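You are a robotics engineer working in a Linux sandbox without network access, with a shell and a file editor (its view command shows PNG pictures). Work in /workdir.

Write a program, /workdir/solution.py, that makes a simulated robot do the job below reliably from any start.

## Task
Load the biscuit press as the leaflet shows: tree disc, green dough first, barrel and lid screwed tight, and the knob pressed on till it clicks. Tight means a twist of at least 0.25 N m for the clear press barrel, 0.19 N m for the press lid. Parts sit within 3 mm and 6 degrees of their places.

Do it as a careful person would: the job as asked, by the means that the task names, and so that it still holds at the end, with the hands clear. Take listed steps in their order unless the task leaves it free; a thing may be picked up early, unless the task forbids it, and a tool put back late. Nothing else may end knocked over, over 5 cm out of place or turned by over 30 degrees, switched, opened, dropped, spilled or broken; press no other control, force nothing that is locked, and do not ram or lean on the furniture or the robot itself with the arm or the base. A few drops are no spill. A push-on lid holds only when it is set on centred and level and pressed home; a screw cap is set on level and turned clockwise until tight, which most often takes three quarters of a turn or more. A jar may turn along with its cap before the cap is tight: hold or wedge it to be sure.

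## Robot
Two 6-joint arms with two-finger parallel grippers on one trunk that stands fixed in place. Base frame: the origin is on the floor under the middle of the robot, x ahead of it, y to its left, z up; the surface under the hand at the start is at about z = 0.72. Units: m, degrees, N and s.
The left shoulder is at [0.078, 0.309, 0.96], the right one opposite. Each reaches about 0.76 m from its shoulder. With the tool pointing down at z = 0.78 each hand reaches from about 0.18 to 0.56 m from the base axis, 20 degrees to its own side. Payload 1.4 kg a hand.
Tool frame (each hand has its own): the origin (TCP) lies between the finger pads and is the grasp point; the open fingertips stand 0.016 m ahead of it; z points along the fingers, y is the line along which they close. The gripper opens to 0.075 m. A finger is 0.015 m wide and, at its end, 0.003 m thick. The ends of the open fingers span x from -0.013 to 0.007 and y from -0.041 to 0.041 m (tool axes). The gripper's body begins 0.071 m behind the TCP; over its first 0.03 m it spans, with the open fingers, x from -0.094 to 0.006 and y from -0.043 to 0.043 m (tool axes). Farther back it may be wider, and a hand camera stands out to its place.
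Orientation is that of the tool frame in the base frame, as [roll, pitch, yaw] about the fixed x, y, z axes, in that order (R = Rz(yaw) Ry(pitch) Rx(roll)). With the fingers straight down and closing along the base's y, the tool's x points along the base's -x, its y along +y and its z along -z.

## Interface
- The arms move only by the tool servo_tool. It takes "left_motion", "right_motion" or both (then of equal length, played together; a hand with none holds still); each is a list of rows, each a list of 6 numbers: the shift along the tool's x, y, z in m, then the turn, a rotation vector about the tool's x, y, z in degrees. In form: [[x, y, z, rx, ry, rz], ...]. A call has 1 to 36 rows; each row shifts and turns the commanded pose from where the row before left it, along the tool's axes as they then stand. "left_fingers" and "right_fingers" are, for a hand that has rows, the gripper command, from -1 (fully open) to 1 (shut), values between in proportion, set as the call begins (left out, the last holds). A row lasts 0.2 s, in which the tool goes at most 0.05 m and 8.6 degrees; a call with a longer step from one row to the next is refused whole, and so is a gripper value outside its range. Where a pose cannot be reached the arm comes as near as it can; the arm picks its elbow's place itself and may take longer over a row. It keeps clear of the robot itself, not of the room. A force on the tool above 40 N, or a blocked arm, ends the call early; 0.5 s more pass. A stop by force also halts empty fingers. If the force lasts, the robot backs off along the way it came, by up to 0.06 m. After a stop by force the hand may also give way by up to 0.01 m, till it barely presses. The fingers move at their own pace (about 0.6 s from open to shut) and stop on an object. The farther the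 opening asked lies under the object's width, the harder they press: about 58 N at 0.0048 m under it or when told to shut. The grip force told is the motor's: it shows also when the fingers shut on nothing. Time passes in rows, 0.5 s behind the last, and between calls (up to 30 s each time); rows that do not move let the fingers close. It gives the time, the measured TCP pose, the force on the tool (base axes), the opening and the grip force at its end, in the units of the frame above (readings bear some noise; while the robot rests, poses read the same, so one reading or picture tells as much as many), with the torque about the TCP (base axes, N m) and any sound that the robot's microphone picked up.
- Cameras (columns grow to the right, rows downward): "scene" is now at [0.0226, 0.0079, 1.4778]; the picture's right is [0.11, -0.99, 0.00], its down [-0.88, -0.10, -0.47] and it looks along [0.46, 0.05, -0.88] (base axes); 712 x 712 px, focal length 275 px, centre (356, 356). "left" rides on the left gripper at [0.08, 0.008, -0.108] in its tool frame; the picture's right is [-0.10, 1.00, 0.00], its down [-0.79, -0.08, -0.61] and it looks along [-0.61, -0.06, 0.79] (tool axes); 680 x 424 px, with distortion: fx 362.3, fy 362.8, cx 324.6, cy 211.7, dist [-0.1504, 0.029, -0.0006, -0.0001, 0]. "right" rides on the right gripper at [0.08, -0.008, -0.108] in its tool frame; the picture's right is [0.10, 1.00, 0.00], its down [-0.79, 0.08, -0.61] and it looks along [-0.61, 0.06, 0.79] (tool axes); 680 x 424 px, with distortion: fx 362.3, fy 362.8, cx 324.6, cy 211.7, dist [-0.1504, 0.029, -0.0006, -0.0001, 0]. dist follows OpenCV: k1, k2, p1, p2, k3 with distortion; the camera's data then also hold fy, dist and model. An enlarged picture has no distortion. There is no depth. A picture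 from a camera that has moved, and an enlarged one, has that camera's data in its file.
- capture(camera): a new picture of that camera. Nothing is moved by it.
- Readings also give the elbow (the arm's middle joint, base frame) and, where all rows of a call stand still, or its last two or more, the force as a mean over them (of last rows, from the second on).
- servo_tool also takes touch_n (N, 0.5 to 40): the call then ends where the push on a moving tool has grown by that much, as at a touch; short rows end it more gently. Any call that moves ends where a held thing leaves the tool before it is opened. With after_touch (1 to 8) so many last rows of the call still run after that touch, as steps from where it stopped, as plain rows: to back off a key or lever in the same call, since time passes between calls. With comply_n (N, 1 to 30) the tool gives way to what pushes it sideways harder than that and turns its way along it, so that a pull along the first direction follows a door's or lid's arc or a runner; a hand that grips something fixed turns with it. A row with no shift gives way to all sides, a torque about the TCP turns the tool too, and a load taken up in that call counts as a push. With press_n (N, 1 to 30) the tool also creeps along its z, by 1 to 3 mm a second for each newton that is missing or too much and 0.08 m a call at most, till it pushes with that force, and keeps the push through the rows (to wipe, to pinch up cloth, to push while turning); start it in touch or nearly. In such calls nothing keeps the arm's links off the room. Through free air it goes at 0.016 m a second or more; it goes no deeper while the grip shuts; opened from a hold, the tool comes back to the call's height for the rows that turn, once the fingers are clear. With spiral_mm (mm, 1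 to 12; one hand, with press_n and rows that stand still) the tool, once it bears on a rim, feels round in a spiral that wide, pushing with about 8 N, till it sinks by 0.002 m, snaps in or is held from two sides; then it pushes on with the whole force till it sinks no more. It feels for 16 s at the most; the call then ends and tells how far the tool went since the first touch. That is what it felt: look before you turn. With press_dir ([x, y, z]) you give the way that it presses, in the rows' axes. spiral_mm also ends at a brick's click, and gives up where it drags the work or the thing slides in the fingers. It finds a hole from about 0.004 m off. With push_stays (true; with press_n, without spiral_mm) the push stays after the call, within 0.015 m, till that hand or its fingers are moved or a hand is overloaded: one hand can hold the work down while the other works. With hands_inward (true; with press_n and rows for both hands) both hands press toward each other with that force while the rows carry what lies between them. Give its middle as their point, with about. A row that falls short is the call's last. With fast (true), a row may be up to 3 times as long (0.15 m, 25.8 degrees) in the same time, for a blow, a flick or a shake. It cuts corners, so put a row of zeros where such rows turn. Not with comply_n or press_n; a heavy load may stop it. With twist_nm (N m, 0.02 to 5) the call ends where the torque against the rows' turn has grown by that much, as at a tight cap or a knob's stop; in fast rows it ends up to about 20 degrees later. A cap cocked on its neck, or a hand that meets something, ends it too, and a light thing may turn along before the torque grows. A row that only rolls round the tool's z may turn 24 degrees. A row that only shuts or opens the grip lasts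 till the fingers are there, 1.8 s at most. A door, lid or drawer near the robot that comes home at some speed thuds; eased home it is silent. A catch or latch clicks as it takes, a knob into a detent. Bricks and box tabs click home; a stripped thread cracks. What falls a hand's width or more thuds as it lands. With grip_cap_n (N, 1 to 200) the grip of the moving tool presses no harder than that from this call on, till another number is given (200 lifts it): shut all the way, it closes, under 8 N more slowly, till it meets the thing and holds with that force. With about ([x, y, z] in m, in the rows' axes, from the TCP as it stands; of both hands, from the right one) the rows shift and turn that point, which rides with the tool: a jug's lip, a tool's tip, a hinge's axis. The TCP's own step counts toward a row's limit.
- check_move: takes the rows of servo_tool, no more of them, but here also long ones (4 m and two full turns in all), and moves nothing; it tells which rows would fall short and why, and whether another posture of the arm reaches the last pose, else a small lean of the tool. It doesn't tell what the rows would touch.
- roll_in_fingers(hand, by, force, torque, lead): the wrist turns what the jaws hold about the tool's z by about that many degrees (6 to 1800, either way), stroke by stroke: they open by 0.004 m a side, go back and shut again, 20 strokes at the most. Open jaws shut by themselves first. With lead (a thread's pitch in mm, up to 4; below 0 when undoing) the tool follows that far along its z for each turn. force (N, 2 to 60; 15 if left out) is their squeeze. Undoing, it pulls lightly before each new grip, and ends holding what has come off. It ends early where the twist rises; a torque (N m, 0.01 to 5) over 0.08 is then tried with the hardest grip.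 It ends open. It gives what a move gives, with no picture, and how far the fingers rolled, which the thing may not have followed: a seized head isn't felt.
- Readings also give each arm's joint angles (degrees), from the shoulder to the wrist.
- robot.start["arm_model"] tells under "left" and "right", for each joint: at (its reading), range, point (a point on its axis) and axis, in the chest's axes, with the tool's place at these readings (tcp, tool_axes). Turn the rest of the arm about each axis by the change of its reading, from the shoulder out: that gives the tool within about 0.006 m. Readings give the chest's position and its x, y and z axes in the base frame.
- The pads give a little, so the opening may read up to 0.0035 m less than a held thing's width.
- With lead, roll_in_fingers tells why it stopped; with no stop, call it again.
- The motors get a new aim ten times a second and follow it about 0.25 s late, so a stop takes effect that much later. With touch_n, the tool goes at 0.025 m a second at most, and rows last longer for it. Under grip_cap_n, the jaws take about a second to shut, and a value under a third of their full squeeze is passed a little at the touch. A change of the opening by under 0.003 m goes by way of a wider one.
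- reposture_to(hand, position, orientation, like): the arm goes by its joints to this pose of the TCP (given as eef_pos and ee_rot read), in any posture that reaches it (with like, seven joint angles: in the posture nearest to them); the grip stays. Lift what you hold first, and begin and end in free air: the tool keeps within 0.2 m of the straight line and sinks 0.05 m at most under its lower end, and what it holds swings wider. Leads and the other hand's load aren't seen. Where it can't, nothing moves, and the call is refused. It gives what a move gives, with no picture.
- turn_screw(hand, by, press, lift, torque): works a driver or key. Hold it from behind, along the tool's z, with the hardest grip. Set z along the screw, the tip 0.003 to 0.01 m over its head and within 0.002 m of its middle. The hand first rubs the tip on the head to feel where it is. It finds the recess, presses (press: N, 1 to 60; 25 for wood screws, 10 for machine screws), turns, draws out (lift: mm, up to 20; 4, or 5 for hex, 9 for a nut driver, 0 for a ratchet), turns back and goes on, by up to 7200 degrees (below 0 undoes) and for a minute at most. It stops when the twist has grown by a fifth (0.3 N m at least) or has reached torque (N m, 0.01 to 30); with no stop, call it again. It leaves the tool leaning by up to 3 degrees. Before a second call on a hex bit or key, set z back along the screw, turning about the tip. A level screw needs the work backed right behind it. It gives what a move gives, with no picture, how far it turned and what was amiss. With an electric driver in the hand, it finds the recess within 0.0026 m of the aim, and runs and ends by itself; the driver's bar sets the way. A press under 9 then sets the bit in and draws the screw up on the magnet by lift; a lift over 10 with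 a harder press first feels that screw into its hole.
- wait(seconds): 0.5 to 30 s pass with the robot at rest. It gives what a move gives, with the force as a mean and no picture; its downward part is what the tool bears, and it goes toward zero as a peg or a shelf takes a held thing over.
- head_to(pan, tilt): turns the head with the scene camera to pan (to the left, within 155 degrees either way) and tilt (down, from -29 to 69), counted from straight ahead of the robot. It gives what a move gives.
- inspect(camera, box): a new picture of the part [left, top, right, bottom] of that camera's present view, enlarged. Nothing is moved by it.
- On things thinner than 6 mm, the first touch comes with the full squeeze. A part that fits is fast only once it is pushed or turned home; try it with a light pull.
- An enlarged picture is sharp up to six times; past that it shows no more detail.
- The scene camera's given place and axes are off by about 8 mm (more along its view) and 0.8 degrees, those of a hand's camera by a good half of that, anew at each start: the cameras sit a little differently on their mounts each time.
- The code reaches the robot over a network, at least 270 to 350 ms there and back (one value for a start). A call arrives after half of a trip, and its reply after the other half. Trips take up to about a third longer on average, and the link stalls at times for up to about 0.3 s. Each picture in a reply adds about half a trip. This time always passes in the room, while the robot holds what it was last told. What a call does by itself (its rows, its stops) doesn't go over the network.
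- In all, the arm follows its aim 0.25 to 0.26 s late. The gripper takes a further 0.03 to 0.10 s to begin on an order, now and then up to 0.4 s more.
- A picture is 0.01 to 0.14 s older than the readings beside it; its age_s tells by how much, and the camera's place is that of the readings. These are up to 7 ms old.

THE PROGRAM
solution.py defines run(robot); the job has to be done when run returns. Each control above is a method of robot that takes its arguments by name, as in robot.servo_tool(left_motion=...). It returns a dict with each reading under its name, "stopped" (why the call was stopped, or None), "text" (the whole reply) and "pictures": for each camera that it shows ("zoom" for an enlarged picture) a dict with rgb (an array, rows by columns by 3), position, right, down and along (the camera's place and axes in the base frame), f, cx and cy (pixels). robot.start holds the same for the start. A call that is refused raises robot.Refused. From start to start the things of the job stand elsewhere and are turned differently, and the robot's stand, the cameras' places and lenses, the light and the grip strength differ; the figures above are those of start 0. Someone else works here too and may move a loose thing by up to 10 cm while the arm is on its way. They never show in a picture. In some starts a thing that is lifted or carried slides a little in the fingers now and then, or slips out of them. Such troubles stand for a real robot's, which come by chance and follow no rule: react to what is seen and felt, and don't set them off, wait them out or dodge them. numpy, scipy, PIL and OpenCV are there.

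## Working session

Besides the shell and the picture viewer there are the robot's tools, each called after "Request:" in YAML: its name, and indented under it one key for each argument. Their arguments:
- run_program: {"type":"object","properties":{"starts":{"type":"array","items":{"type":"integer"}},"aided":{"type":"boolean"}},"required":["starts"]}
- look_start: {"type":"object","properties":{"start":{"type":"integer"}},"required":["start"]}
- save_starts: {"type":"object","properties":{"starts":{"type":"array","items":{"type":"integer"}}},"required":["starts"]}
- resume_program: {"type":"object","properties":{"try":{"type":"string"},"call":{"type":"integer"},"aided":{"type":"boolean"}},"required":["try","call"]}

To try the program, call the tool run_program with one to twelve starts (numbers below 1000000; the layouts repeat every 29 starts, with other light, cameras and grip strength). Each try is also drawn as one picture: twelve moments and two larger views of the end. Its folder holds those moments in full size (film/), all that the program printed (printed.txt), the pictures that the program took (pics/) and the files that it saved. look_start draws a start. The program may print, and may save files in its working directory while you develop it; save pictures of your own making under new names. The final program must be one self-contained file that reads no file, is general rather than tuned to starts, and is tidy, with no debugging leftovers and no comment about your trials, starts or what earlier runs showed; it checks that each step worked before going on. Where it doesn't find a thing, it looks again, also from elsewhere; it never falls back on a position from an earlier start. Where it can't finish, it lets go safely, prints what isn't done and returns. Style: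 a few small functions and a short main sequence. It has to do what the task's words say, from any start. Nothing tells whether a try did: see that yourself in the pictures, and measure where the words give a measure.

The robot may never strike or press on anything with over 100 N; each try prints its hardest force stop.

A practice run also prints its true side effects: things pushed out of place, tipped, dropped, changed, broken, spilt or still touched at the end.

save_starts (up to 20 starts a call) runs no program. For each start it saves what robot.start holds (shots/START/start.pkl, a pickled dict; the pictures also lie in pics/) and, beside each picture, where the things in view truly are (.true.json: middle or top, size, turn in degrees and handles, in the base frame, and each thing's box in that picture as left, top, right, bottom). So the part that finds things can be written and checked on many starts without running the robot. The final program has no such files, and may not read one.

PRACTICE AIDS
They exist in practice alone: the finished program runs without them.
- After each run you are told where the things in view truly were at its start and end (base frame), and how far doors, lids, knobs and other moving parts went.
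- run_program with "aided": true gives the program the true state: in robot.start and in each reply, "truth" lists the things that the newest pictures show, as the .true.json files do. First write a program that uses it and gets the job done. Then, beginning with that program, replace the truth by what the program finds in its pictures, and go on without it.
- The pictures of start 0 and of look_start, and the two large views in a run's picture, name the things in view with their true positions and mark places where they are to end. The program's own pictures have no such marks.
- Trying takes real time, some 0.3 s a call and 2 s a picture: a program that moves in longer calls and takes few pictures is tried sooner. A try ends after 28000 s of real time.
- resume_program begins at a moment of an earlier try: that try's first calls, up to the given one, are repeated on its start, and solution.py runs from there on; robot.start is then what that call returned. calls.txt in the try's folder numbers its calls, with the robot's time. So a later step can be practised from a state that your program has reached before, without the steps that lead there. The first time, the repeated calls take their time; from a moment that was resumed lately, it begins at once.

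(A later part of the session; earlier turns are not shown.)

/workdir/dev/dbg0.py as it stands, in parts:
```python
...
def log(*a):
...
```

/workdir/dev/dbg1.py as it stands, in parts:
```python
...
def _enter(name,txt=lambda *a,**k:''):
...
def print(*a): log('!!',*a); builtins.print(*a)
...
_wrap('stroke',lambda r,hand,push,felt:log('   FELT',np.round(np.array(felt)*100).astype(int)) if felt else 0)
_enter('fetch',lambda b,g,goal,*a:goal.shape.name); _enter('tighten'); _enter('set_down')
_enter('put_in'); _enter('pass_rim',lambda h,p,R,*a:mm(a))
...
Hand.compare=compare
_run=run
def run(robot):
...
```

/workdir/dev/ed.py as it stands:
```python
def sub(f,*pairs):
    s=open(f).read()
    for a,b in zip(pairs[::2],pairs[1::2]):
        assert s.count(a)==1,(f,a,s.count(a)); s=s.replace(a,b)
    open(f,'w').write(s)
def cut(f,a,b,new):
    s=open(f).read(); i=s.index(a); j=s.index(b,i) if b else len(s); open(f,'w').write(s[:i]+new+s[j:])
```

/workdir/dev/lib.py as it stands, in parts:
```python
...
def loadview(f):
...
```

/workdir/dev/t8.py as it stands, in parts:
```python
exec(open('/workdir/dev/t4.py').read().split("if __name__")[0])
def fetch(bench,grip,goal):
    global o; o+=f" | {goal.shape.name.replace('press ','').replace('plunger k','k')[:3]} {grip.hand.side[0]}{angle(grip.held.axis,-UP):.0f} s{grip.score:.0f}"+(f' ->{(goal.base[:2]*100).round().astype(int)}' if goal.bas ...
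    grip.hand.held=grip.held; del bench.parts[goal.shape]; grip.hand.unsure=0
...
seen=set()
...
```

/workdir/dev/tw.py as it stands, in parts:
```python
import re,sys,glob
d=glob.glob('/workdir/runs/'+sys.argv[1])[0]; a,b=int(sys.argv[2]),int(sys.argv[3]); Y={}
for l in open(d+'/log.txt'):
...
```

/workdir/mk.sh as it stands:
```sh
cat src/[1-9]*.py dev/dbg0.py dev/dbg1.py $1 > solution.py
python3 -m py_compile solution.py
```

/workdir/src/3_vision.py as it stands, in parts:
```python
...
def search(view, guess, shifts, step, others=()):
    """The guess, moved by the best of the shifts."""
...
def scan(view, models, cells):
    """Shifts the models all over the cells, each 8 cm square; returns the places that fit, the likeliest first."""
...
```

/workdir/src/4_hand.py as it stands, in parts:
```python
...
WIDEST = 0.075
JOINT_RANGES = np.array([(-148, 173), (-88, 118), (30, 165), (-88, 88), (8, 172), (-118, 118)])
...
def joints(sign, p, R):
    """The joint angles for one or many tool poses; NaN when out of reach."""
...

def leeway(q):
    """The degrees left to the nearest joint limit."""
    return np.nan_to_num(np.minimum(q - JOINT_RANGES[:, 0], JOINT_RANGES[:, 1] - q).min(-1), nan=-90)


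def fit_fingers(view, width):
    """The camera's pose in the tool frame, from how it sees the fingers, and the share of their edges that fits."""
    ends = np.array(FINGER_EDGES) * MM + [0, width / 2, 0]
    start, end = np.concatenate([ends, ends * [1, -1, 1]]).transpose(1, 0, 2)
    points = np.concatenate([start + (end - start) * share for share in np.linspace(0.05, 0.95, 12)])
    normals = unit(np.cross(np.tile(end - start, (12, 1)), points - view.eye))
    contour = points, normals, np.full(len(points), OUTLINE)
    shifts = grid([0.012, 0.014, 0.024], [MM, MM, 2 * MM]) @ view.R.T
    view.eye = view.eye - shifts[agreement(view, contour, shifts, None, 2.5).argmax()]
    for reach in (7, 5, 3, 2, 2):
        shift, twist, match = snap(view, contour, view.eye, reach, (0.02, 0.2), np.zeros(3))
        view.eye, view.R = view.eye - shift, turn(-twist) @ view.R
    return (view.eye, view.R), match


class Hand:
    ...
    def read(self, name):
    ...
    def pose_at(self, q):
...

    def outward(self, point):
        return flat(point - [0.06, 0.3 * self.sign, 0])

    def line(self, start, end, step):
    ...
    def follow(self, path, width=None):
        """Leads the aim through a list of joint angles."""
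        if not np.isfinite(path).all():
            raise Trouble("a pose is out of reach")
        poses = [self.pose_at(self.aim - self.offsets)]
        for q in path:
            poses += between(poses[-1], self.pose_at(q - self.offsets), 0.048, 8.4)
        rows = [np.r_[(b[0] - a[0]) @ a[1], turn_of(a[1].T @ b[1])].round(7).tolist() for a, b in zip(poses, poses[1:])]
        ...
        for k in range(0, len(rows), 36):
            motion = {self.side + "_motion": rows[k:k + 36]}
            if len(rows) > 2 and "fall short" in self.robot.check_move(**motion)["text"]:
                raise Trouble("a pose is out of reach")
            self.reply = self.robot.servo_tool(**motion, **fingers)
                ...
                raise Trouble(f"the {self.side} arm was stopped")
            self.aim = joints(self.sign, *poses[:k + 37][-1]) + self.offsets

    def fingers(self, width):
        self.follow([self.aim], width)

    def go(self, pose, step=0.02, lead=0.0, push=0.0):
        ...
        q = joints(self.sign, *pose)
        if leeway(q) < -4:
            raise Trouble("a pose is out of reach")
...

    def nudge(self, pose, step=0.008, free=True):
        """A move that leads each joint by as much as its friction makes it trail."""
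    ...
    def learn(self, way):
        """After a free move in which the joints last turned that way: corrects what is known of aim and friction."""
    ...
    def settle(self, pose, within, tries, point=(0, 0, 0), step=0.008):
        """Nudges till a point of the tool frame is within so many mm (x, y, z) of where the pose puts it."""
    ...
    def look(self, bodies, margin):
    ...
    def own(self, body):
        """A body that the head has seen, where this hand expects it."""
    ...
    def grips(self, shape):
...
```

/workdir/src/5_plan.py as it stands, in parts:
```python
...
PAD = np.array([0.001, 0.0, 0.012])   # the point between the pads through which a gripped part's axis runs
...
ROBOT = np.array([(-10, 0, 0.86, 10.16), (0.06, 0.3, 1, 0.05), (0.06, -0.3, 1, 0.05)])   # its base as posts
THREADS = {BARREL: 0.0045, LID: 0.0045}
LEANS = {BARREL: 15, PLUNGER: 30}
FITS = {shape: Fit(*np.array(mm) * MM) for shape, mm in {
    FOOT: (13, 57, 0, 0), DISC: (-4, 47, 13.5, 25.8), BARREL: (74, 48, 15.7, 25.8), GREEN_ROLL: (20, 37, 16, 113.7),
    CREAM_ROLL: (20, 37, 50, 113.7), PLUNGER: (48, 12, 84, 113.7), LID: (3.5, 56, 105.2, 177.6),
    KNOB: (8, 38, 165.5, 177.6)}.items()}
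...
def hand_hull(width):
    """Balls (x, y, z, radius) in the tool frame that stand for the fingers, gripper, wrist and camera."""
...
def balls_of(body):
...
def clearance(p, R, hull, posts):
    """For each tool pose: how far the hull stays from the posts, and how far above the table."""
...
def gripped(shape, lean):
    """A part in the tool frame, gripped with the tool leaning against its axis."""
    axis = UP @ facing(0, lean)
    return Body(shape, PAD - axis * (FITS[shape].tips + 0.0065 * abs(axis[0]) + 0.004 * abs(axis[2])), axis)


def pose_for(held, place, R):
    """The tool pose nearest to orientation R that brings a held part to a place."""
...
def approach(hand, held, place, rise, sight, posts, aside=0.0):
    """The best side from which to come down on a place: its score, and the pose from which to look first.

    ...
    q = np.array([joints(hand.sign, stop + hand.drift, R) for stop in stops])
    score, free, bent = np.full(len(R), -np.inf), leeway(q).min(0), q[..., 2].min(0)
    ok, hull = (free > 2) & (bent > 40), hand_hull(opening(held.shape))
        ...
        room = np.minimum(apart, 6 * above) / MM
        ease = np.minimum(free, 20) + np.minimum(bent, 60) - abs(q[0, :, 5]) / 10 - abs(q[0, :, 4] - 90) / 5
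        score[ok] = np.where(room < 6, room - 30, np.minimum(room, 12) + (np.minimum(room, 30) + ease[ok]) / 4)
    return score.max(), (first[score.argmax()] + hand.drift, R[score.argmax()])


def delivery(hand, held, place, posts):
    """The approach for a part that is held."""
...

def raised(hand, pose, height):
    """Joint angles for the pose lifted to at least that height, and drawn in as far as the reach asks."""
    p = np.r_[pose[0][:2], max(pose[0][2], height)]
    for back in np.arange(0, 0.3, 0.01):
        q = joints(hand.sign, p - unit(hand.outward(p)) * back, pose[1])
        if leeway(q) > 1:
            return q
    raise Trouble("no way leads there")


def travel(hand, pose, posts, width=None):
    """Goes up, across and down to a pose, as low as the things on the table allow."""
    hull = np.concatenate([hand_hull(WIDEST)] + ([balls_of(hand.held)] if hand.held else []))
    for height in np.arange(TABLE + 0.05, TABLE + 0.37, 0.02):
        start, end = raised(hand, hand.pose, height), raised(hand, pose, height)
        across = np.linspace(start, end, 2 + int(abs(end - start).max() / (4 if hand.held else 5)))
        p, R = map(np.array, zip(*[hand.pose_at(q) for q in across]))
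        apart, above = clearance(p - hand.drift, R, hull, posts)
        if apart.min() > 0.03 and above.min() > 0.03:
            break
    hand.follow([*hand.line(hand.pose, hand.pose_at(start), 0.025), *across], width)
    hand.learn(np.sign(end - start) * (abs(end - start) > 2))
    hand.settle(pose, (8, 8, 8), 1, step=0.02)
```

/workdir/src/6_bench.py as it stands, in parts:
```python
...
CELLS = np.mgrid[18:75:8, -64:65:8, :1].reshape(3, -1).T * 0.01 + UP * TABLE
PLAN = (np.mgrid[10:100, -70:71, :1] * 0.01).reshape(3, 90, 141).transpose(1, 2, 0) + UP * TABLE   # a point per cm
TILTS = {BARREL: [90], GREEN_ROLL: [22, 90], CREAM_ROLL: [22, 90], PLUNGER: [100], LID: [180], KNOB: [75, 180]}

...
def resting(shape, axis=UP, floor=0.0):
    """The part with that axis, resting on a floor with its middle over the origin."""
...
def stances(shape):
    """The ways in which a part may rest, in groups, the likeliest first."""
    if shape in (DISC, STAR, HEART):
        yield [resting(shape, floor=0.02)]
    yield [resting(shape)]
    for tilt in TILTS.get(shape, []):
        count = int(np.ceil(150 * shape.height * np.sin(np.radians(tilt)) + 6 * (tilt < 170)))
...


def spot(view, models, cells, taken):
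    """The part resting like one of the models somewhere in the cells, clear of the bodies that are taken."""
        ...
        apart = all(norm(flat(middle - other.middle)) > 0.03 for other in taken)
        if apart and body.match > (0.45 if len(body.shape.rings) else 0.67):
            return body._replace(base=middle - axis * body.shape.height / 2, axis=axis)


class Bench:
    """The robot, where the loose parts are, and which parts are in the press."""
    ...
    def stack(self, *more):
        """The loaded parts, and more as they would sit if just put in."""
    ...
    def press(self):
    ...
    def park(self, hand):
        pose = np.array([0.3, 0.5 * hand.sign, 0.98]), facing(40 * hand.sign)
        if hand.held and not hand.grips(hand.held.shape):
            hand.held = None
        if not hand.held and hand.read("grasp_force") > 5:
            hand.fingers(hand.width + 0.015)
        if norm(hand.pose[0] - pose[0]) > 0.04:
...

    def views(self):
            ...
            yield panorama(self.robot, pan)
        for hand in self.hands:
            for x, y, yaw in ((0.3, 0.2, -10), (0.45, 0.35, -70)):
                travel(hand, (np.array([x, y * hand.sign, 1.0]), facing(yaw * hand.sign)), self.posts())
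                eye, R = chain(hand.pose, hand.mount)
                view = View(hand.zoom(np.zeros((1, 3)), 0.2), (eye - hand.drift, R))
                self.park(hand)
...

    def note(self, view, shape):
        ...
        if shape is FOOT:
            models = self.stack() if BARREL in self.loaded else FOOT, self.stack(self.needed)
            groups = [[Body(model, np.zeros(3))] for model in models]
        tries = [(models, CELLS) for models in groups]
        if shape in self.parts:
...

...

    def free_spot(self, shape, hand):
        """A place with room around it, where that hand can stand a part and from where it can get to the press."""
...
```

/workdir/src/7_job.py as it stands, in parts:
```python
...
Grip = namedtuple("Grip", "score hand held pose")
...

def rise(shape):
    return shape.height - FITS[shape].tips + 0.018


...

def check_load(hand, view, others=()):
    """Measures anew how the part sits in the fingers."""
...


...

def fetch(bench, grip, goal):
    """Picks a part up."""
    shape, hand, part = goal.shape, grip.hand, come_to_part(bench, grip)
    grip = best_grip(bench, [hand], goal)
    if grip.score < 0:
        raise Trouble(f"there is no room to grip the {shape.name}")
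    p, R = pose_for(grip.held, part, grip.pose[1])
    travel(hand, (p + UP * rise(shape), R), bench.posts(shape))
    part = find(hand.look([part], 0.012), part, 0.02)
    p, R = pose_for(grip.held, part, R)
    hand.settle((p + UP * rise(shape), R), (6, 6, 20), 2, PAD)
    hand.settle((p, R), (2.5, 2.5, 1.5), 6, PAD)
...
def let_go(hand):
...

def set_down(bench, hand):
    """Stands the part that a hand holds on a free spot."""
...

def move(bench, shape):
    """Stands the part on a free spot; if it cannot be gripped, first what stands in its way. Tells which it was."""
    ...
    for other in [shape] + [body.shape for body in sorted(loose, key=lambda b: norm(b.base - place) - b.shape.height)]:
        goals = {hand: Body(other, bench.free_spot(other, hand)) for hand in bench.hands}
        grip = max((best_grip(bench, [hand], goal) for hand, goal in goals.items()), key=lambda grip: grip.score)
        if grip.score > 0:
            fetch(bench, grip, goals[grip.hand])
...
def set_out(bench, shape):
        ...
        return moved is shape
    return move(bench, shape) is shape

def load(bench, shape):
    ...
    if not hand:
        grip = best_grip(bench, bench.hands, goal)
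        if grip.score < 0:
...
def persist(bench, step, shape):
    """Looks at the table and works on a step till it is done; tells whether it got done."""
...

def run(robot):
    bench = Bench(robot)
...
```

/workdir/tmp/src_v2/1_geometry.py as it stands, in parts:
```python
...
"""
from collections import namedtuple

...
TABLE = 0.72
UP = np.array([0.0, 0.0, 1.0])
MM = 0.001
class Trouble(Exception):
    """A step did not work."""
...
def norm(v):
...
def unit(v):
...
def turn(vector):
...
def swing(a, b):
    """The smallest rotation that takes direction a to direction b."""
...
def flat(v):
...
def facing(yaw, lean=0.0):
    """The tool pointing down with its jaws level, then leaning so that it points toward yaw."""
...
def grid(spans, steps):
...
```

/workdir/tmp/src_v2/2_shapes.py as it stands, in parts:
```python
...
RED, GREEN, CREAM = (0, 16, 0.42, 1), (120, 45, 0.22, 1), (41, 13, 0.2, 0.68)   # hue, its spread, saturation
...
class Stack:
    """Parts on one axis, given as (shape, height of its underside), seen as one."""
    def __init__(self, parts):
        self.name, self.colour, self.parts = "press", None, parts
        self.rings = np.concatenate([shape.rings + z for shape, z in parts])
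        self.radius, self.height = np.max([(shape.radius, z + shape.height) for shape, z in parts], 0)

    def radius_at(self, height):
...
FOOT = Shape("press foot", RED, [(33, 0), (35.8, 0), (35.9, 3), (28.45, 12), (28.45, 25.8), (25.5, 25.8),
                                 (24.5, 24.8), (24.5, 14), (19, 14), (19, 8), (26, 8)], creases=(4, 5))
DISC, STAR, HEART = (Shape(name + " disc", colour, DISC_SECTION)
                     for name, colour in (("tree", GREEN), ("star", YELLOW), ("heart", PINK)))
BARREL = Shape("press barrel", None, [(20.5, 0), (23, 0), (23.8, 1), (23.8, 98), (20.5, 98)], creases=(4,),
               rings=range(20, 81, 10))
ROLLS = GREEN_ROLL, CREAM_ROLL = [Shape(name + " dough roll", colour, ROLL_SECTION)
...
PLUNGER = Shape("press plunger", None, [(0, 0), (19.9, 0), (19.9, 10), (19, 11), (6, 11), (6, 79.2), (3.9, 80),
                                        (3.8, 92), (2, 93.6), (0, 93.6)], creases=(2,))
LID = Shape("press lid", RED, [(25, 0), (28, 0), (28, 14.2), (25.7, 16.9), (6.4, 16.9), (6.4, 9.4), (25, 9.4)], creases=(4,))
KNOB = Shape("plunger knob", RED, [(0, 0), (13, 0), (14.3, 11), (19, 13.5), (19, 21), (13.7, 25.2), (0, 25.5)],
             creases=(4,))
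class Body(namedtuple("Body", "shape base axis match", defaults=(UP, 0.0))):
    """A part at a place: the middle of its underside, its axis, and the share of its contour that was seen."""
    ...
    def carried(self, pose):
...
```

View /workdir/tmp/m.png

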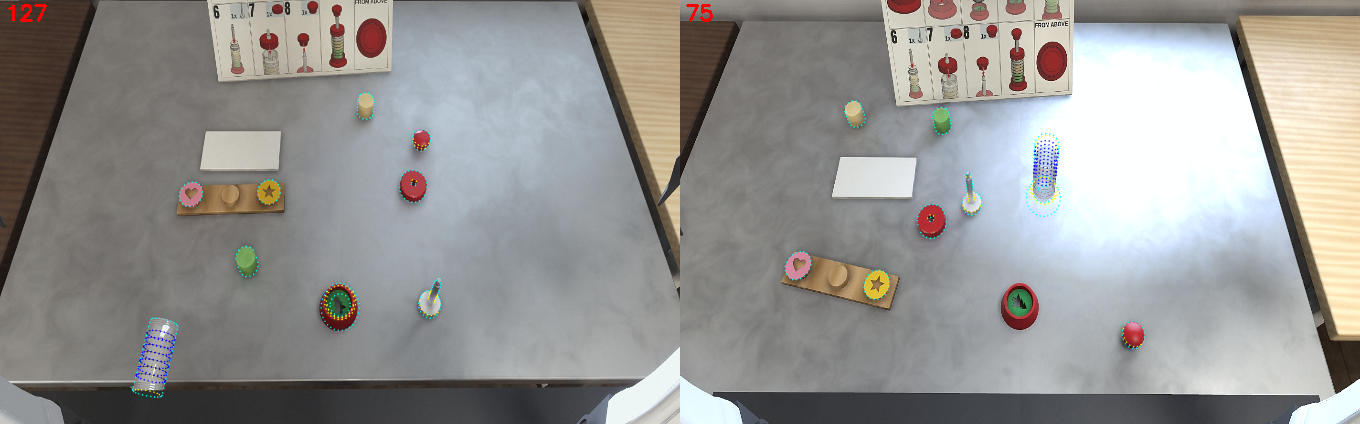

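```bash
cd /workdir; python3 - <<'E'
exec(open('dev/ed.py').read())
sub('src/1_geometry.py','from collections','import re\nfrom collections')
sub('src/2_shapes.py','''[(20.5, 0), (23, 0), (23.8, 1), (23.8, 98), (20.5, 98)], creases=(4,),
               rings=range(20, 81, 10))''','''[(20.5, 0.8), (23.3, 0), (23.8, 1), (23.8, 97), (23.3, 97.8), (20.5, 97)],
               creases=(5,), rings=range(19, 80, 10))''',
'''        self.name, self.colour, self.parts = "press", None, parts
        self.rings = np.concatenate([shape.rings + z for shape, z in parts])
''','''        self.rings = np.concatenate([shape.rings + z for shape, z in parts])
        self.name, self.colour, self.parts = "press", None if len(self.rings) else RED, parts
''')
cut('src/4_hand.py','def leeway(q)','def fit_fingers','')
sub('src/4_hand.py','''    def outward(self''','''    def leeway(self, q):
        """The degrees left to the nearest joint limit."""
        low, high = JOINT_RANGES.T + self.offsets
        return np.nan_to_num(np.minimum(q - low, high - q).min(-1), nan=-90)

    def outward(self''','if leeway(q) < -4','if self.leeway(q) < -4',
'''            if len(rows) > 2 and "fall short" in self.robot.check_move(**motion)["text"]:
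''','''            verdict = self.robot.check_move(**motion)["text"] if len(rows) > 2 else ""
            if any(float(m) > 0.015 or float(d) > 5 for m, d in re.findall(r"by ([\\d.]+) m and ([\\d.]+) deg", verdict)):
''','''            self.aim = joints(self.sign, *poses[:k + 37][-1]) + self.offsets
''','''            self.aim = joints(self.sign, *poses[:k + 37][-1]) + self.offsets
        if self.held and width is None and not self.grips(self.held.shape):
            raise Trouble(f"the {self.held.shape.name} has slipped")
''')
sub('src/5_plan.py','BARREL: (74, 48, 15.7, 25.8), GREEN_ROLL: (20, 37, 16, 113.7)','BARREL: (74, 48, 16.7, 25.8), GREEN_ROLL: (20, 37, 16, 114.3)',
'CREAM_ROLL: (20, 37, 50, 113.7), PLUNGER: (48, 12, 84, 113.7)','CREAM_ROLL: (20, 37, 50, 114.3), PLUNGER: (48, 12, 84, 114.3)',
'''    return Body(shape, PAD - axis * (FITS[shape].tips + 0.0065 * abs(axis[0]) + 0.004 * abs(axis[2])), axis)
''','''    corner = 0.0065 * abs(axis[0]) + 0.004 * abs(axis[2])
    return Body(shape, PAD - axis * (FITS[shape].tips + corner if abs(lean) < 90 else shape.height - 0.003 - corner), axis)
''','leeway(q).min(0)','hand.leeway(q).min(0)',
'''abs(q[0, :, 4] - 90) / 5
''','''abs(q[0, :, 4] - 90) / 5
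        ease -= 400 * np.maximum(INLAND - first[:, 0], 0) if aside else 0
''','THREADS = {','INLAND = 0.36   # from this x on, what falls stays well on the table\nTHREADS = {')
cut('src/5_plan.py','def raised(',None,'''def raised(hand, pose, height):
    """Joint angles for the pose lifted to at least that height, and drawn in or out as far as the reach asks."""
    p = np.r_[pose[0][:2], max(pose[0][2], height)]
    q = joints(hand.sign, p - np.outer(sorted(np.arange(-0.1, 0.3, 0.01), key=abs), unit(hand.outward(p))), pose[1])
    return q[np.minimum(hand.leeway(q), 1).argmax()]


def travel(hand, pose, posts, width=None):
    """Goes up, across and down to a pose, as low as the things on the table allow."""
    hull, ways = np.concatenate([hand_hull(WIDEST)] + ([balls_of(hand.held)] if hand.held else [])), []
    tall = posts[:, 2] > TABLE + 0.25
    for height in np.arange(TABLE + 0.05, TABLE + 0.37, 0.02):
        ends = np.array([raised(hand, hand.pose, height), raised(hand, pose, height)])
        if hand.leeway(ends).min() > -2:
            across = np.linspace(*ends, 2 + int(np.ptp(ends, axis=0).max() / (4 if hand.held else 5)))
            p, R = map(np.array, zip(*[hand.pose_at(q) for q in across]))
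            room = min(np.min(clearance(p - hand.drift, R, hull, posts[~tall])), 0.03)
            ways.append((room + min(clearance(p - hand.drift, R, hull, posts[tall])[0].min(), 0.005), across))
    if not ways:
        raise Trouble("no way leads there")
    across = max(ways, key=lambda way: way[0])[1]
    hand.follow([*hand.line(hand.pose, hand.pose_at(across[0]), 0.025), *across], width)
    hand.learn(np.sign(across[-1] - across[0]) * (abs(across[-1] - across[0]) > 2))
    hand.settle(pose, (8, 8, 8), 1, step=0.02)


''')
sub('src/6_bench.py','''    if shape in (DISC, STAR, HEART):
        yield [resting(shape, floor=0.02)]
    yield [resting(shape)]
''','''    yield [resting(shape, floor=0.02 if shape in (DISC, STAR, HEART) else 0)]
''','LID: [180], KNOB','LID: [180, 90], KNOB',
'''        if apart and body.match > (0.45 if len(body.shape.rings) else 0.67):
''','''        if apart and convincing(view, body):
''','''def spot(view''','''def convincing(view, body):
    """Whether enough of a body is seen. Less shows of the clear barrel, and the press must show its red foot."""
    if isinstance(body.shape, Stack):
        red = search(view, body._replace(shape=FOOT), grid([3 * MM, 3 * MM, 0], [MM, MM, 1]), 1.5 * MM).match
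        return red > 0.15 and body.match > (0.45 if len(body.shape.rings) else 0.6)
    return body.match > (0.47 if body.shape is BARREL else 0.66)


def spot(view''','''            models = self.stack() if BARREL in self.loaded else FOOT, self.stack(self.needed)
            groups = [[Body(model, np.zeros(3))] for model in models]
''','''            groups = [[Body(stack, np.zeros(3))] for stack in (self.stack(), self.stack(self.needed))]
''','''        pose = np.array([0.3, 0.5 * hand.sign, 0.98]), facing(40 * hand.sign)
        if hand.held and not hand.grips(hand.held.shape):
            hand.held = None
        if not hand.held and hand.read("grasp_force") > 5:
''','''        """Takes a hand out of the head's view; what it holds stays low and above the table."""
        pose = np.array([0.31, 0.51 * hand.sign, 0.97]), facing(40 * hand.sign, 10)
        if hand.held and not hand.grips(hand.held.shape):
            hand.held = None
        if hand.held:
            p = np.array([0.4, 0.38 * hand.sign, TABLE + 0.14 + FITS[hand.held.shape].tips])
            pose = hand.pose_at(raised(hand, (p, swing(hand.outward(hand.pose[0]), hand.outward(p)) @ hand.pose[1]), 0))
        elif hand.read("grasp_force") > 5:
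''','''        for hand in self.hands:
            for x, y, yaw in ((0.3, 0.2, -10), (0.45, 0.35, -70)):
                travel(hand, (np.array([x, y * hand.sign, 1.0]), facing(yaw * hand.sign)), self.posts())
''','''        for hand in self.hands:
            for x, y, yaw in () if hand.held else ((0.3, 0.2, -10), (0.45, 0.35, -70)):
                pose = np.array([x, y * hand.sign, 0.98]), facing(yaw * hand.sign)
                travel(hand, hand.pose_at(raised(hand, pose, 0)), self.posts())
''')
cut('src/6_bench.py','    def free_spot(',None,'''    def merit(self, shape, hand):
        """For each point of the plan, how well a part would stand there: with room around it, and handy to reach."""
        hands = self.hands if shape is FOOT or norm(hand.outward(self.press.base)) > 0.47 else [hand]
        posts, x, y = self.posts(shape), PLAN[..., 0], abs(PLAN[..., 1])
        room = (norm(PLAN[..., None, :2] - posts[:, :2]) - posts[:, 3]).min(2)
        far = abs(np.array([norm(hand.outward(PLAN)) for hand in hands]) - 0.35)
        score = np.minimum(room, 0.08) + np.minimum(room, 0.13) / 3 + 9 * np.minimum(self.room, shape.radius + 0.025)
        effort = np.maximum(far.max(0), 0.04) / 3 + np.maximum(far.min(0), 0.06) * 2 + y / 50 + np.maximum(y, 0.4)
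        return score - effort + 2 * np.minimum(x, 0.32) + 0.4 * np.minimum(x, INLAND + 0.02)

    def free_spot(self, shape, hand):
        return PLAN.reshape(-1, 3)[self.merit(shape, hand).argmax()]

    def handy(self):
        """Whether the press stands about as well as it can."""
        merit = self.merit(FOOT, None).ravel()
        return merit[norm(PLAN - self.press.base).argmin()] > merit.max() - 0.025


''')
cut('src/7_job.py','def rise(','def check_load','''def rise(part):
    """How far above its grip the fingers are clear of a part."""
    upright = part.shape.height - FITS[part.shape].tips + 0.018
    return upright if part.axis[2] > 0.8 else part.shape.radius + 0.025


def leans(goal):
    if goal.axis[2] < 0.5:
        return -140, -135, 135, 140
    return range(0, LEANS.get(goal.shape, 45) + 1, 5) if goal.base[2] > TABLE + 0.015 else range(-65, 66, 5)


def best_grip(bench, hands, goals):
    """The hand, grip and first viewpoint that suit both the part's place and one of its goals."""
    part, options = bench.parts[goals[0].shape], []
    on_press = norm(flat(goals[0].base - bench.press.base)) < MM
    posts, around = bench.posts(part.shape), bench.posts(part.shape, FOOT if on_press else None)
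    for hand in hands:
        for lean in leans(goals[0]):
            held = gripped(part.shape, lean)
            pick, pose = approach(hand, held, part, rise(part), part.base, posts)
            put = max(delivery(hand, held, goal, around)[0] for goal in goals) if pick > -np.inf else pick
            options.append(Grip(min(pick, put) + (pick + put) / 4 - min(abs(lean - 15), 60) / 8, hand, held, pose))
    return max(options, key=lambda grip: grip.score)


''')
sub('src/7_job.py','def fetch(bench, grip, goal)','def fetch(bench, grip, goals)','shape, hand, part = goal.shape, grip.hand','shape, hand, part = grip.held.shape, grip.hand',
'grip = best_grip(bench, [hand], goal)\n','grip = best_grip(bench, [hand], goals)\n','(p + UP * rise(shape), R), bench','(p + UP * rise(part), R), bench','(p + UP * rise(shape), R), (6','(p + UP * rise(part), R), (6',
'best_grip(bench, bench.hands, goal)','best_grip(bench, bench.hands, [goal])','fetch(bench, grip, goal)','fetch(bench, grip, [goal])',
'    return move(bench, shape) is shape','    return bench.handy() or move(bench, shape) is shape')
s=open('src/7_job.py').read().replace('113.7','114.3'); open('src/7_job.py','w').write(s)
cut('src/7_job.py','def set_down(','def move(','''def stands(bench, hand, shape, over):
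    """Goals on a free spot: upright or, for a part that is being turned over, on its side."""
    axes = turn(np.arange(0, 360, 30)[:, None] * UP)[..., 0] if over else [UP]
    place = bench.free_spot(shape, hand), np.eye(3)
    return [resting(shape, axis).carried(place) for axis in axes]


def set_down(bench, hand):
    """Sets the part that a hand holds on a free spot."""
    goals = stands(bench, hand, hand.held.shape, hand.held.axis[2] > -0.3)
    _, (_, R), goal = max(((*delivery(hand, hand.held, goal, bench.posts()), goal) for goal in goals), key=lambda o: o[0])
    p, R = pose_for(hand.held, hand.own(goal), R)
    travel(hand, (p + UP * 0.025, R), bench.posts())
    check_load(hand, hand.look([hand.load], 0.01))
    p, R = pose_for(hand.held, hand.own(goal), R)
    hand.nudge((p - UP * 0.005, R), free=False)
    let_go(hand)
    bench.parts[goal.shape] = goal


''')
sub('src/7_job.py','''        goals = {hand: Body(other, bench.free_spot(other, hand)) for hand in bench.hands}
        grip = max((best_grip(bench, [hand], goal) for hand, goal in goals.items()), key=lambda grip: grip.score)
''','''        goals = {hand: stands(bench, hand, other, bench.parts[other].axis[2] < -0.5) for hand in bench.hands}
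        grip = max((best_grip(bench, [hand], goals[hand]) for hand in bench.hands), key=lambda grip: grip.score)
''')
cut('src/7_job.py','def run(robot)',None,'''def withdraw(bench):
    """Sets down whatever is still held and takes the hands clear."""
    for hand in bench.hands:
        for action in [set_down] * bool(hand.held) + [Bench.park]:
            try:
                action(bench, hand)
            except (Trouble, bench.robot.Refused) as trouble:
                print(f"withdraw: {trouble}")


def run(robot):
    bench = Bench(robot)
    steps = [(set_out, FOOT), (load, DISC), (load, BARREL), (tighten, BARREL), (load, GREEN_ROLL), (load, CREAM_ROLL),
             (load, PLUNGER), (load, LID), (tighten, LID), (load, KNOB)]
    while steps and persist(bench, *steps[0]):
        del steps[0]
    withdraw(bench)
    print("not done: " + ", ".join(f"{step.__name__} {shape.name}" for step, shape in steps) if steps else "done")
''')
sub('dev/t8.py','def fetch(bench,grip,goal):\n','def fetch(bench,grip,goals):\n    goal=goals[0]\n')
s=open('dev/dbg1.py').read().replace("goal.shape.name); _enter('tighten')","goal[0].shape.name); _enter('tighten')")
s=s.replace("_run=run","""_sv=Bench.survey
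def survey(self,n):
    import time
    if time.time()-T0>LIMIT: raise Trouble('out of time')
    _sv(self,n)
Bench.survey=survey
import time; T0=time.time(); LIMIT=2700
_run=run""")
open('dev/dbg1.py','w').write(s)
E
sh mk.sh; rm -f tmp/sv_*.pkl; (python3 dev/t8.py 0 2 > tmp/a.txt 2>&1 & python3 dev/t8.py 1 2 > tmp/b.txt 2>&1; wait); grep -v ^done tmp/a.txt tmp/b.txt -h | sed 's/ | /|/g; s/ s5[0-9]//g'
```

```text
0 |foo l15 ->[33  0]|tre l15|bar l35 ->[44 19]|bar l15|gre l25|cre l15|plu r15|lid r30|kno l45 s45 9.0
12 |foo r15 ->[37 -4]|tre l15|bar r15|gre l30|cre r40 s46|plu l15|lid l20|kno l15 8.5
14 |foo l20 ->[34  0]|tre l15|bar r35 ->[ 38 -33]|bar r15|gre l45|cre r45|plu r15|lid r15|kno r15 7.1
16 |foo r15 ->[34  0]|tre l15|bar l15|gre l15|cre l25 s49 ->[38 25]|cre l15|plu r20|lid l25|kno l15 11.3
4 |foo r20 ->[32  1]|tre l45 s42|bar l15|gre r35|cre l20|plu r15|lid r15|kno l10 9.0
7 |foo r15 ->[ 38 -20]|tre r20|bar r30 s47 ->[ 38 -34]|bar r15|gre r5|cre r30|plu r15|lid r15|kno r5 8.5
2 |foo l15 ->[34  0]|tre l15|bar l45 ->[38 39]|bar l15|gre l15|plu r25 ->[ 38 -24]|cre r50 s47 ->[ 44 -38]|cre r15|plu r15|lid r15|kno r25 9.0
5 |foo l35 ->[38 -8]|tre l15|bar r15|gre l25|cre l20|plu r15|lid r15|kno r20 9.3
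10 |foo r15 ->[37  2]|tre l15|bar r5|gre l30|cre r15|plu r15|lid r15|kno r45 9.1
15 |foo l10 ->[38 -6]|tre l10|bar l15|gre l15|cre l35 s48 ->[40  7]|cre l15|plu r40 ->[ 44 -21]|plu r15|lid l20|kno l20 10.4
18 |foo r15 ->[36 -2]|tre r15|bar r30 ->[ 40 -27]|bar r10|gre l10|cre l20|plu r15|lid l15|kno r20 9.5
1 |foo r15 ->[37  4]|tre l15|bar r25 ->[ 41 -13]|bar r15|gre l40|cre l45|plu l15|lid l15|kno l25 9.4
13 |foo r15 ->[36  2]|tre l15|bar r35 ->[ 38 -26]|bar r15|gre l40|cre r25|plu r15|lid l0 s48|kno r15 9.3
15 |foo l10 ->[38 -6]|tre l15|bar l15|gre l15|cre l25 s47 ->[38  4]|cre r10|plu r40 ->[ 44 -21]|plu r15|lid l20|kno l25 10.7
17 |tre r15|bar r15|gre l15|cre l15|plu r30|lid r15|kno l15 8.2
6 |foo r15 ->[33 -7]|tre l25|bar r10|gre l45|cre l20|plu r45 ->[ 38 -23]|plu r15|lid r15|kno r20 8.2
9 |foo r15 ->[34  0]|tre l15|bar l30 ->[38 12]|bar l15|gre l40|cre l45 s46|plu r20|lid l15|kno l15 8.0
3 |foo l15 ->[34  0]|tre l15|bar l25 ->[42 27]|bar l15|gre l15|cre l15|plu l30 s40|lid r20|kno r15 10.4
8 |foo r15 ->[34 11]|tre l15|bar r20 ->[41 -9]|bar r15|gre r30|cre r20|plu r20|lid r35|kno r25 9.7
11 |foo r20 ->[32  0]|tre l15|bar r15|gre l40|cre l20|plu r35 ->[ 38 -16]|plu r15|lid r15|kno l15 9.0
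16 |foo r15 ->[34  0]|tre l15|bar l15|gre l15|cre l25 s48 ->[38 24]|cre l15|plu r20|lid l25|kno l15 11.1
```

```bash
cd /workdir; cat > dev/t15.py <<'E'
exec(open('/workdir/dev/lib.py').read())
for d,n,k in (('032_start0',11,1),('032_start0',99,2),('033_start1',75,2),('033_start2',68,2),('033_start3',63,2),('033_start4',122,2),('032_start0',176,3),('032_start0',344,4),('032_start0',374,5),('032_start0',407,6),('032_start0',533,7)):
    v,r=loadview(f'/workdir/runs/{d}/v{n:03}.pkl'); o=f'{d} {n}'
    for kk in (k-1,k,k+1)[k==1:]:
        S=Stack([(s,FITS[s].seat+(THREADS.get(s,0) if s is list(FITS)[kk-1] else 0)) for s in list(FITS)[:kk]]); f=scan(v,[Body(S,UP*0)],CELLS); seen=[]
        o+=f' |S{kk}{"*"*(kk==k)}'
        for b in f:
            if all(norm(b.base-c.base)>.04 for c in seen) and len(seen)<2:
                seen.append(b); o+=f" {(b.base[:2]*100).astype(int)}{b.match*100:.0f}r{100*search(v,b._replace(shape=FOOT),grid([3*MM,3*MM,0],[MM,MM,1]),1.5*MM).match:.0f}"
    print(o)
E
python3 dev/t15.py; python3 dev/cal4.py 029_start14 243 032_start0 184 299
```

```text
032_start0 11 |S1* [ 32 -13]72r61 |S2 [ 32 -13]71r61
032_start0 99 |S1 [32  0]68r33 |S2* [32  0]69r33 |S3 [65 16]50r0 [69 17]35r0
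033_start1 75 |S1 [32  0]63r34 |S2* [32  0]67r34 |S3 [53 -5]65r0 [49 -4]37r0
033_start2 68 |S1 [31  0]64r35 |S2* [31  0]67r35 |S3 [70 20]51r0 [29  0]23r1
033_start3 63 |S1 [32  0]65r34 [75  3]31r28 |S2* [32  0]67r34 [75  3]30r29 |S3 [53  2]58r0 [53  2]41r0
033_start4 122 |S1 [31  1]66r34 [ 62 -50]42r21 |S2* [31  1]69r34 [ 62 -51]46r21 |S3 [41 -2]53r0 [31  1]34r34
032_start0 176 |S2 [32  0]75r17 |S3* [31  0]61r17 [30  0]42r8 |S4 [31  0]52r16 [31 17]27r0
032_start0 344 |S3 [28  0]54r17 [33  0]33r1 |S4* [28  0]59r16 [27  0]45r8 |S5 [28  0]60r16 [33  0]28r0
032_start0 374 |S4 [28  0]54r16 [31 17]28r0 |S5* [28  0]60r16 [31 17]29r0 |S6 [28  0]60r16 [31 17]28r0
032_start0 407 |S5 [28  0]56r16 [31 17]30r0 |S6* [28  0]58r16 [32  0]28r1 |S7 [28  0]56r16 [27  0]25r1
032_start0 533 |S6 [28  0]45r22 [31 17]29r0 |S7* [28  0]64r22 [30 17]29r0 |S8 [28  0]61r21 [31 17]29r0
243 press lid old [ -0.7   0.3 106.8] new [ -0.1   0.1 105.2] toward cam 0.1 tilt 1.0 m 0.80 0.72
184 press barrel old [-1.1  1.8 18.6] new [ 0.   0.  21.2] toward cam 0.0 tilt 0.3 m 0.68 0.71
299 press barrel old [-1.5 -0.6 17.1] new [ 0.1  0.1 16.4] toward cam -0.1 tilt 0.3 m 0.66 0.71
```

```bash
cd /workdir; python3 - <<'E'
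exec(open('dev/ed.py').read())
sub('src/6_bench.py','red > 0.15 and body.match > (0.45 if len(body.shape.rings) else 0.6)','red > 0.06 and body.match > (0.43 if len(body.shape.rings) else 0.57)',
'if apart and convincing(view, body):','if apart and norm(middle - body.middle) < 0.05 and convincing(view, body):')
E
sh mk.sh
cat > dev/sm.py <<'E'
import re,sys,glob
# compact summary of a batch
for d in sorted(glob.glob('/workdir/runs/'+sys.argv[1]+'*'),key=lambda d:int(d.split('start')[1])):
    o=[];n=0;last=''
    def flush():
        global n
        if n: o.append(f'x{n}'); n=0
    for l in open(d+'/log.txt'):
        l=l.strip().replace('press ','').replace(' dough roll','').replace('plunger knob','knob').replace(' disc','')
        m=re.match(r'#(\d+)',l); last=m[1] if m else last
        if l.startswith('OFF'): n+=1
        elif l.startswith('== fetch'): flush(); o.append('| '+l.split()[2][:3])
        elif l.startswith('== put_in'): o.append(grip)
        elif l.startswith('GRIP'): grip=''.join(l.split()[1:3])
        elif l.startswith('== set_down'): flush(); o.append(grip+'down')
        elif l.startswith('== tighten'): flush(); o.append('| T')
        elif l.startswith('SEAT'): flush(); v=re.findall(r'-?[\d.]+',l); o.append(f'z{v[2]}'+(f'({v[0]},{v[1]},t{v[3]},m{v[4]})' if max(abs(float(v[0])),abs(float(v[1])))>1.2 or float(v[3])>2 or float(v[4])<.55 else ''))
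        elif l.startswith('FELT'): o.append(l[5:])
        elif l.startswith('!!'): flush(); t=f'\n   !!@{last} '+l.split(':',1)[-1].strip()[:70]; o.append(t) if t.split(' ',4)[-1]!=(o[-1].split(' ',4)[-1] if o else '') else 0
        elif l.startswith('survey') and '!!' in l: o.append(' '.join(re.findall(r'\w+!!\[.*?\]',l)))
        elif l.startswith('real'): o.append(l)
        elif m and re.search('stopped|short',l): o.append(f'<{last}:'+re.search('(stopped|short).{0,70}',l)[0]+'>')
    print(d.split('/')[-1],' '.join(o)[:int(sys.argv[2]) if len(sys.argv)>2 else 1100])
E
```

```text
(no output)
```

Request:
run_program:
  starts: [1,2,3,4,5,6]
  aided: true

```text
start 1: the program ran to its end; ended at 868 s after 671 calls; force stops 0; side effects: none; picture: runs/034_start1/film.png
truly, at the start (base frame, m): biscuit press foot middle [0.413, 0.009, 0.733], turned -49.0 degrees; tree disc middle [0.365, 0.343, 0.741], turned -101.0 degrees; green dough roll middle [0.68, 0.175, 0.737], turned -79.0 degrees; press plunger middle [0.506, 0.097, 0.767], turned 123.0 degrees; clear press barrel middle [0.536, -0.056, 0.769], turned -134.0 degrees; press lid middle [0.47, 0.177, 0.728], turned 81.0 degrees; plunger knob middle [0.274, -0.21, 0.733], turned 170.0 degrees; star disc middle [0.349, 0.265, 0.741], turned -101.0 degrees; disc holder middle [0.365, 0.343, 0.73], turned -11.0 degrees; heart disc middle [0.381, 0.422, 0.741], turned -101.0 degrees; dough board middle [0.56, 0.31, 0.724], turned 0.0 degrees
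truly, at the end (base frame, m): biscuit press foot middle [0.333, -0.011, 0.733], turned -163.0 degrees; tree disc middle [0.334, -0.011, 0.735], turned 47.0 degrees; green dough roll middle [0.334, -0.009, 0.754], turned 176.0 degrees; cream dough roll middle [0.331, -0.011, 0.788], turned -127.0 degrees; press plunger middle [0.333, -0.011, 0.852], turned 30.0 degrees; clear press barrel middle [0.333, -0.011, 0.786], turned -46.0 degrees; press lid middle [0.333, -0.011, 0.834], turned 157.0 degrees; plunger knob middle [0.333, -0.011, 0.899], turned 170.0 degrees; heart disc middle [0.381, 0.422, 0.741], turned -101.0 degrees; disc holder middle [0.365, 0.343, 0.73], turned -11.0 degrees; star disc middle [0.349, 0.265, 0.741], turned -101.0 degrees; dough board middle [0.56, 0.31, 0.724], turned 0.0 degrees; icing pen pack middle [0.45, -0.84, 0.75], turned -95.0 degrees; sprinkle tin middle [0.36, -0.88, 0.753], turned -90.0 degrees
load press barrel: the press barrel does not go in
done

start 2: the program ran to its end; ended at 792 s after 584 calls; force stops 0; side effects: none; picture: runs/034_start2/film.png
truly, at the start (base frame, m): biscuit press foot middle [0.473, 0.039, 0.733], turned 33.0 degrees; tree disc middle [0.508, 0.219, 0.741], turned -89.0 degrees; green dough roll middle [0.385, 0.173, 0.737], turned 141.0 degrees; cream dough roll middle [0.703, -0.068, 0.737], turned 10.0 degrees; press plunger middle [0.57, -0.088, 0.767], turned -177.0 degrees; clear press barrel middle [0.702, 0.193, 0.769], turned 52.0 degrees; press lid middle [0.531, -0.163, 0.728], turned 143.0 degrees; plunger knob middle [0.625, -0.189, 0.733], turned -12.0 degrees; star disc middle [0.51, 0.139, 0.741], turned -89.0 degrees; disc holder middle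 [0.508, 0.219, 0.73], turned 1.0 degrees; heart disc middle [0.506, 0.299, 0.741], turned -89.0 degrees; dough board middle [0.61, 0.21, 0.724], turned 0.0 degrees
truly, at the end (base frame, m): biscuit press foot middle [0.331, 0.01, 0.733], turned -88.0 degrees; tree disc middle [0.331, 0.01, 0.735], turned -172.0 degrees; green dough roll middle [0.332, 0.011, 0.754], turned 47.0 degrees; cream dough roll middle [0.331, 0.011, 0.788], turned 56.0 degrees; press plunger middle [0.332, 0.01, 0.852], turned 169.0 degrees; clear press barrel middle [0.331, 0.01, 0.786], turned 122.0 degrees; press lid middle [0.331, 0.01, 0.834], turned -42.0 degrees; plunger knob middle [0.332, 0.01, 0.899], turned 60.0 degrees; heart disc middle [0.506, 0.299, 0.741], turned -89.0 degrees; disc holder middle [0.508, 0.219, 0.73], turned 1.0 degrees
done

start 3: the program ran to its end; ended at 785 s after 547 calls; force stops 0; side effects: none; picture: runs/034_start3/film.png
truly, at the start (base frame, m): biscuit press foot middle [0.343, 0.131, 0.733], turned -151.0 degrees; tree disc middle [0.316, 0.344, 0.741], turned -119.0 degrees; green dough roll middle [0.484, 0.151, 0.737], turned 41.0 degrees; cream dough roll middle [0.493, 0.088, 0.737], turned -12.0 degrees; press plunger middle [0.628, 0.193, 0.767], turned 85.0 degrees; clear press barrel middle [0.524, 0.025, 0.769], turned -89.0 degrees; press lid middle [0.581, -0.196, 0.728], turned 151.0 degrees; plunger knob middle [0.451, -0.123, 0.733], turned 80.0 degrees; star disc middle [0.277, 0.274, 0.741], turned -119.0 degrees; disc holder middle [0.316, 0.344, 0.73], turned -29.0 degrees; heart disc middle [0.354, 0.415, 0.741], turned -119.0 degrees; dough board middle [0.51, 0.31, 0.724], turned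 0.0 degrees
truly, at the end (base frame, m): biscuit press foot middle [0.338, 0.013, 0.733], turned 87.0 degrees; tree disc middle [0.338, 0.013, 0.735], turned 46.0 degrees; green dough roll middle [0.337, 0.012, 0.754], turned 3.0 degrees; cream dough roll middle [0.337, 0.011, 0.788], turned -106.0 degrees; press plunger middle [0.338, 0.013, 0.852], turned -43.0 degrees; clear press barrel middle [0.338, 0.013, 0.786], turned -35.0 degrees; press lid middle [0.338, 0.013, 0.834], turned -26.0 degrees; plunger knob middle [0.338, 0.013, 0.899], turned 130.0 degrees; heart disc middle [0.354, 0.415, 0.741], turned -119.0 degrees; disc holder middle [0.316, 0.344, 0.73], turned -29.0 degrees; star disc middle [0.277, 0.274, 0.741], turned -119.0 degrees; dough board middle [0.51, 0.31, 0.724], turned 0.0 degrees; icing pen pack middle [0.4, -0.84, 0.75], turned -95.0 degrees; sprinkle tin middle [0.31, -0.88, 0.753], turned -90.0 degrees; ginger star pack middle [0.495, -0.845, 0.753], turned -86.0 degrees
done

start 4: the program ran to its end; ended at 737 s after 558 calls; force stops 0; side effects: none; picture: runs/034_start4/film.png
truly, at the start (base frame, m): biscuit press foot middle [0.48, -0.143, 0.733], turned -148.0 degrees; tree disc middle [0.66, 0.073, 0.741], turned -135.0 degrees; green dough roll middle [0.594, -0.075, 0.737], turned 109.0 degrees; cream dough roll middle [0.519, 0.049, 0.737], turned 55.0 degrees; press plunger middle [0.499, -0.264, 0.767], turned 116.0 degrees; clear press barrel middle [0.405, -0.027, 0.769], turned -84.0 degrees; press lid middle [0.463, -0.432, 0.728], turned 17.0 degrees; plunger knob middle [0.308, -0.101, 0.733], turned -43.0 degrees
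truly, at the end (base frame, m): biscuit press foot middle [0.308, 0.019, 0.733], turned -90.0 degrees; tree disc middle [0.309, 0.019, 0.735], turned 109.0 degrees; green dough roll middle [0.307, 0.019, 0.754], turned 118.0 degrees; cream dough roll middle [0.31, 0.02, 0.788], turned -46.0 degrees; press plunger middle [0.308, 0.019, 0.852], turned 136.0 degrees; clear press barrel middle [0.308, 0.019, 0.786], turned -39.0 degrees; press lid middle [0.308, 0.019, 0.834], turned -118.0 degrees; plunger knob middle [0.308, 0.019, 0.899], turned -86.0 degrees
load green dough roll: the green dough roll is not seen in its place
load press lid: the right arm was stopped
done

start 5: the program ran to its end; ended at 680 s after 511 calls; force stops 0; side effects: none; picture: runs/034_start5/film.png
truly, at the start (base frame, m): biscuit press foot middle [0.576, -0.007, 0.733], turned -17.0 degrees; tree disc middle [0.393, 0.197, 0.741], turned -88.0 degrees; green dough roll middle [0.328, 0.016, 0.737], turned 12.0 degrees; cream dough roll middle [0.449, 0.011, 0.737], turned -118.0 degrees; press plunger middle [0.446, -0.21, 0.767], turned -56.0 degrees; clear press barrel middle [0.343, -0.196, 0.769], turned 33.0 degrees; press lid middle [0.412, -0.376, 0.728], turned 42.0 degrees; plunger knob middle [0.547, -0.114, 0.733], turned 81.0 degrees; star disc middle [0.396, 0.117, 0.741], turned -88.0 degrees; disc holder middle [0.393, 0.197, 0.73], turned 2.0 degrees; heart disc middle [0.391, 0.277, 0.741], turned -88.0 degrees; dough board middle [0.51, 0.16, 0.724], turned 0.0 degrees
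truly, at the end (base frame, m): biscuit press foot middle [0.375, -0.077, 0.733], turned -127.0 degrees; tree disc middle [0.375, -0.077, 0.735], turned -170.0 degrees; green dough roll middle [0.375, -0.076, 0.754], turned -13.0 degrees; cream dough roll middle [0.376, -0.079, 0.788], turned -158.0 degrees; press plunger middle [0.375, -0.077, 0.852], turned -51.0 degrees; clear press barrel middle [0.375, -0.077, 0.786], turned 143.0 degrees; press lid middle [0.375, -0.077, 0.834], turned -102.0 degrees; plunger knob middle [0.375, -0.077, 0.899], turned 109.0 degrees; heart disc middle [0.391, 0.277, 0.741], turned -88.0 degrees; disc holder middle [0.393, 0.197, 0.73], turned 2.0 degrees
done

start 6: the program ran to its end; ended at 862 s after 625 calls; force stops 0; side effects: none; picture: runs/034_start6/film.png
truly, at the start (base frame, m): biscuit press foot middle [0.45, -0.323, 0.733], turned -86.0 degrees; tree disc middle [0.345, 0.102, 0.741], turned -74.0 degrees; green dough roll middle [0.645, 0.095, 0.737], turned -12.0 degrees; cream dough roll middle [0.55, 0.121, 0.745], turned 132.0 degrees; press plunger middle [0.652, -0.06, 0.767], turned 3.0 degrees; clear press barrel middle [0.413, -0.13, 0.769], turned -160.0 degrees; press lid middle [0.518, -0.136, 0.728], turned 87.0 degrees; plunger knob middle [0.584, -0.286, 0.733], turned 10.0 degrees; heart disc middle [0.323, 0.179, 0.741], turned -74.0 degrees; star disc middle [0.367, 0.025, 0.741], turned -74.0 degrees; dough board middle [0.517, 0.141, 0.724], turned -7.0 degrees; disc holder middle [0.345, 0.102, 0.73], turned 16.0 degrees
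truly, at the end (base frame, m): biscuit press foot middle [0.297, -0.081, 0.733], turned -88.0 degrees; tree disc middle [0.297, -0.081, 0.735], turned 165.0 degrees; green dough roll middle [0.298, -0.083, 0.754], turned -162.0 degrees; cream dough roll middle [0.298, -0.08, 0.788], turned 28.0 degrees; press plunger middle [0.297, -0.081, 0.852], turned 59.0 degrees; clear press barrel middle [0.297, -0.081, 0.786], turned -44.0 degrees; press lid middle [0.297, -0.081, 0.834], turned -92.0 degrees; plunger knob middle [0.297, -0.081, 0.899], turned 102.0 degrees; heart disc middle [0.323, 0.179, 0.741], turned -74.0 degrees
done
```

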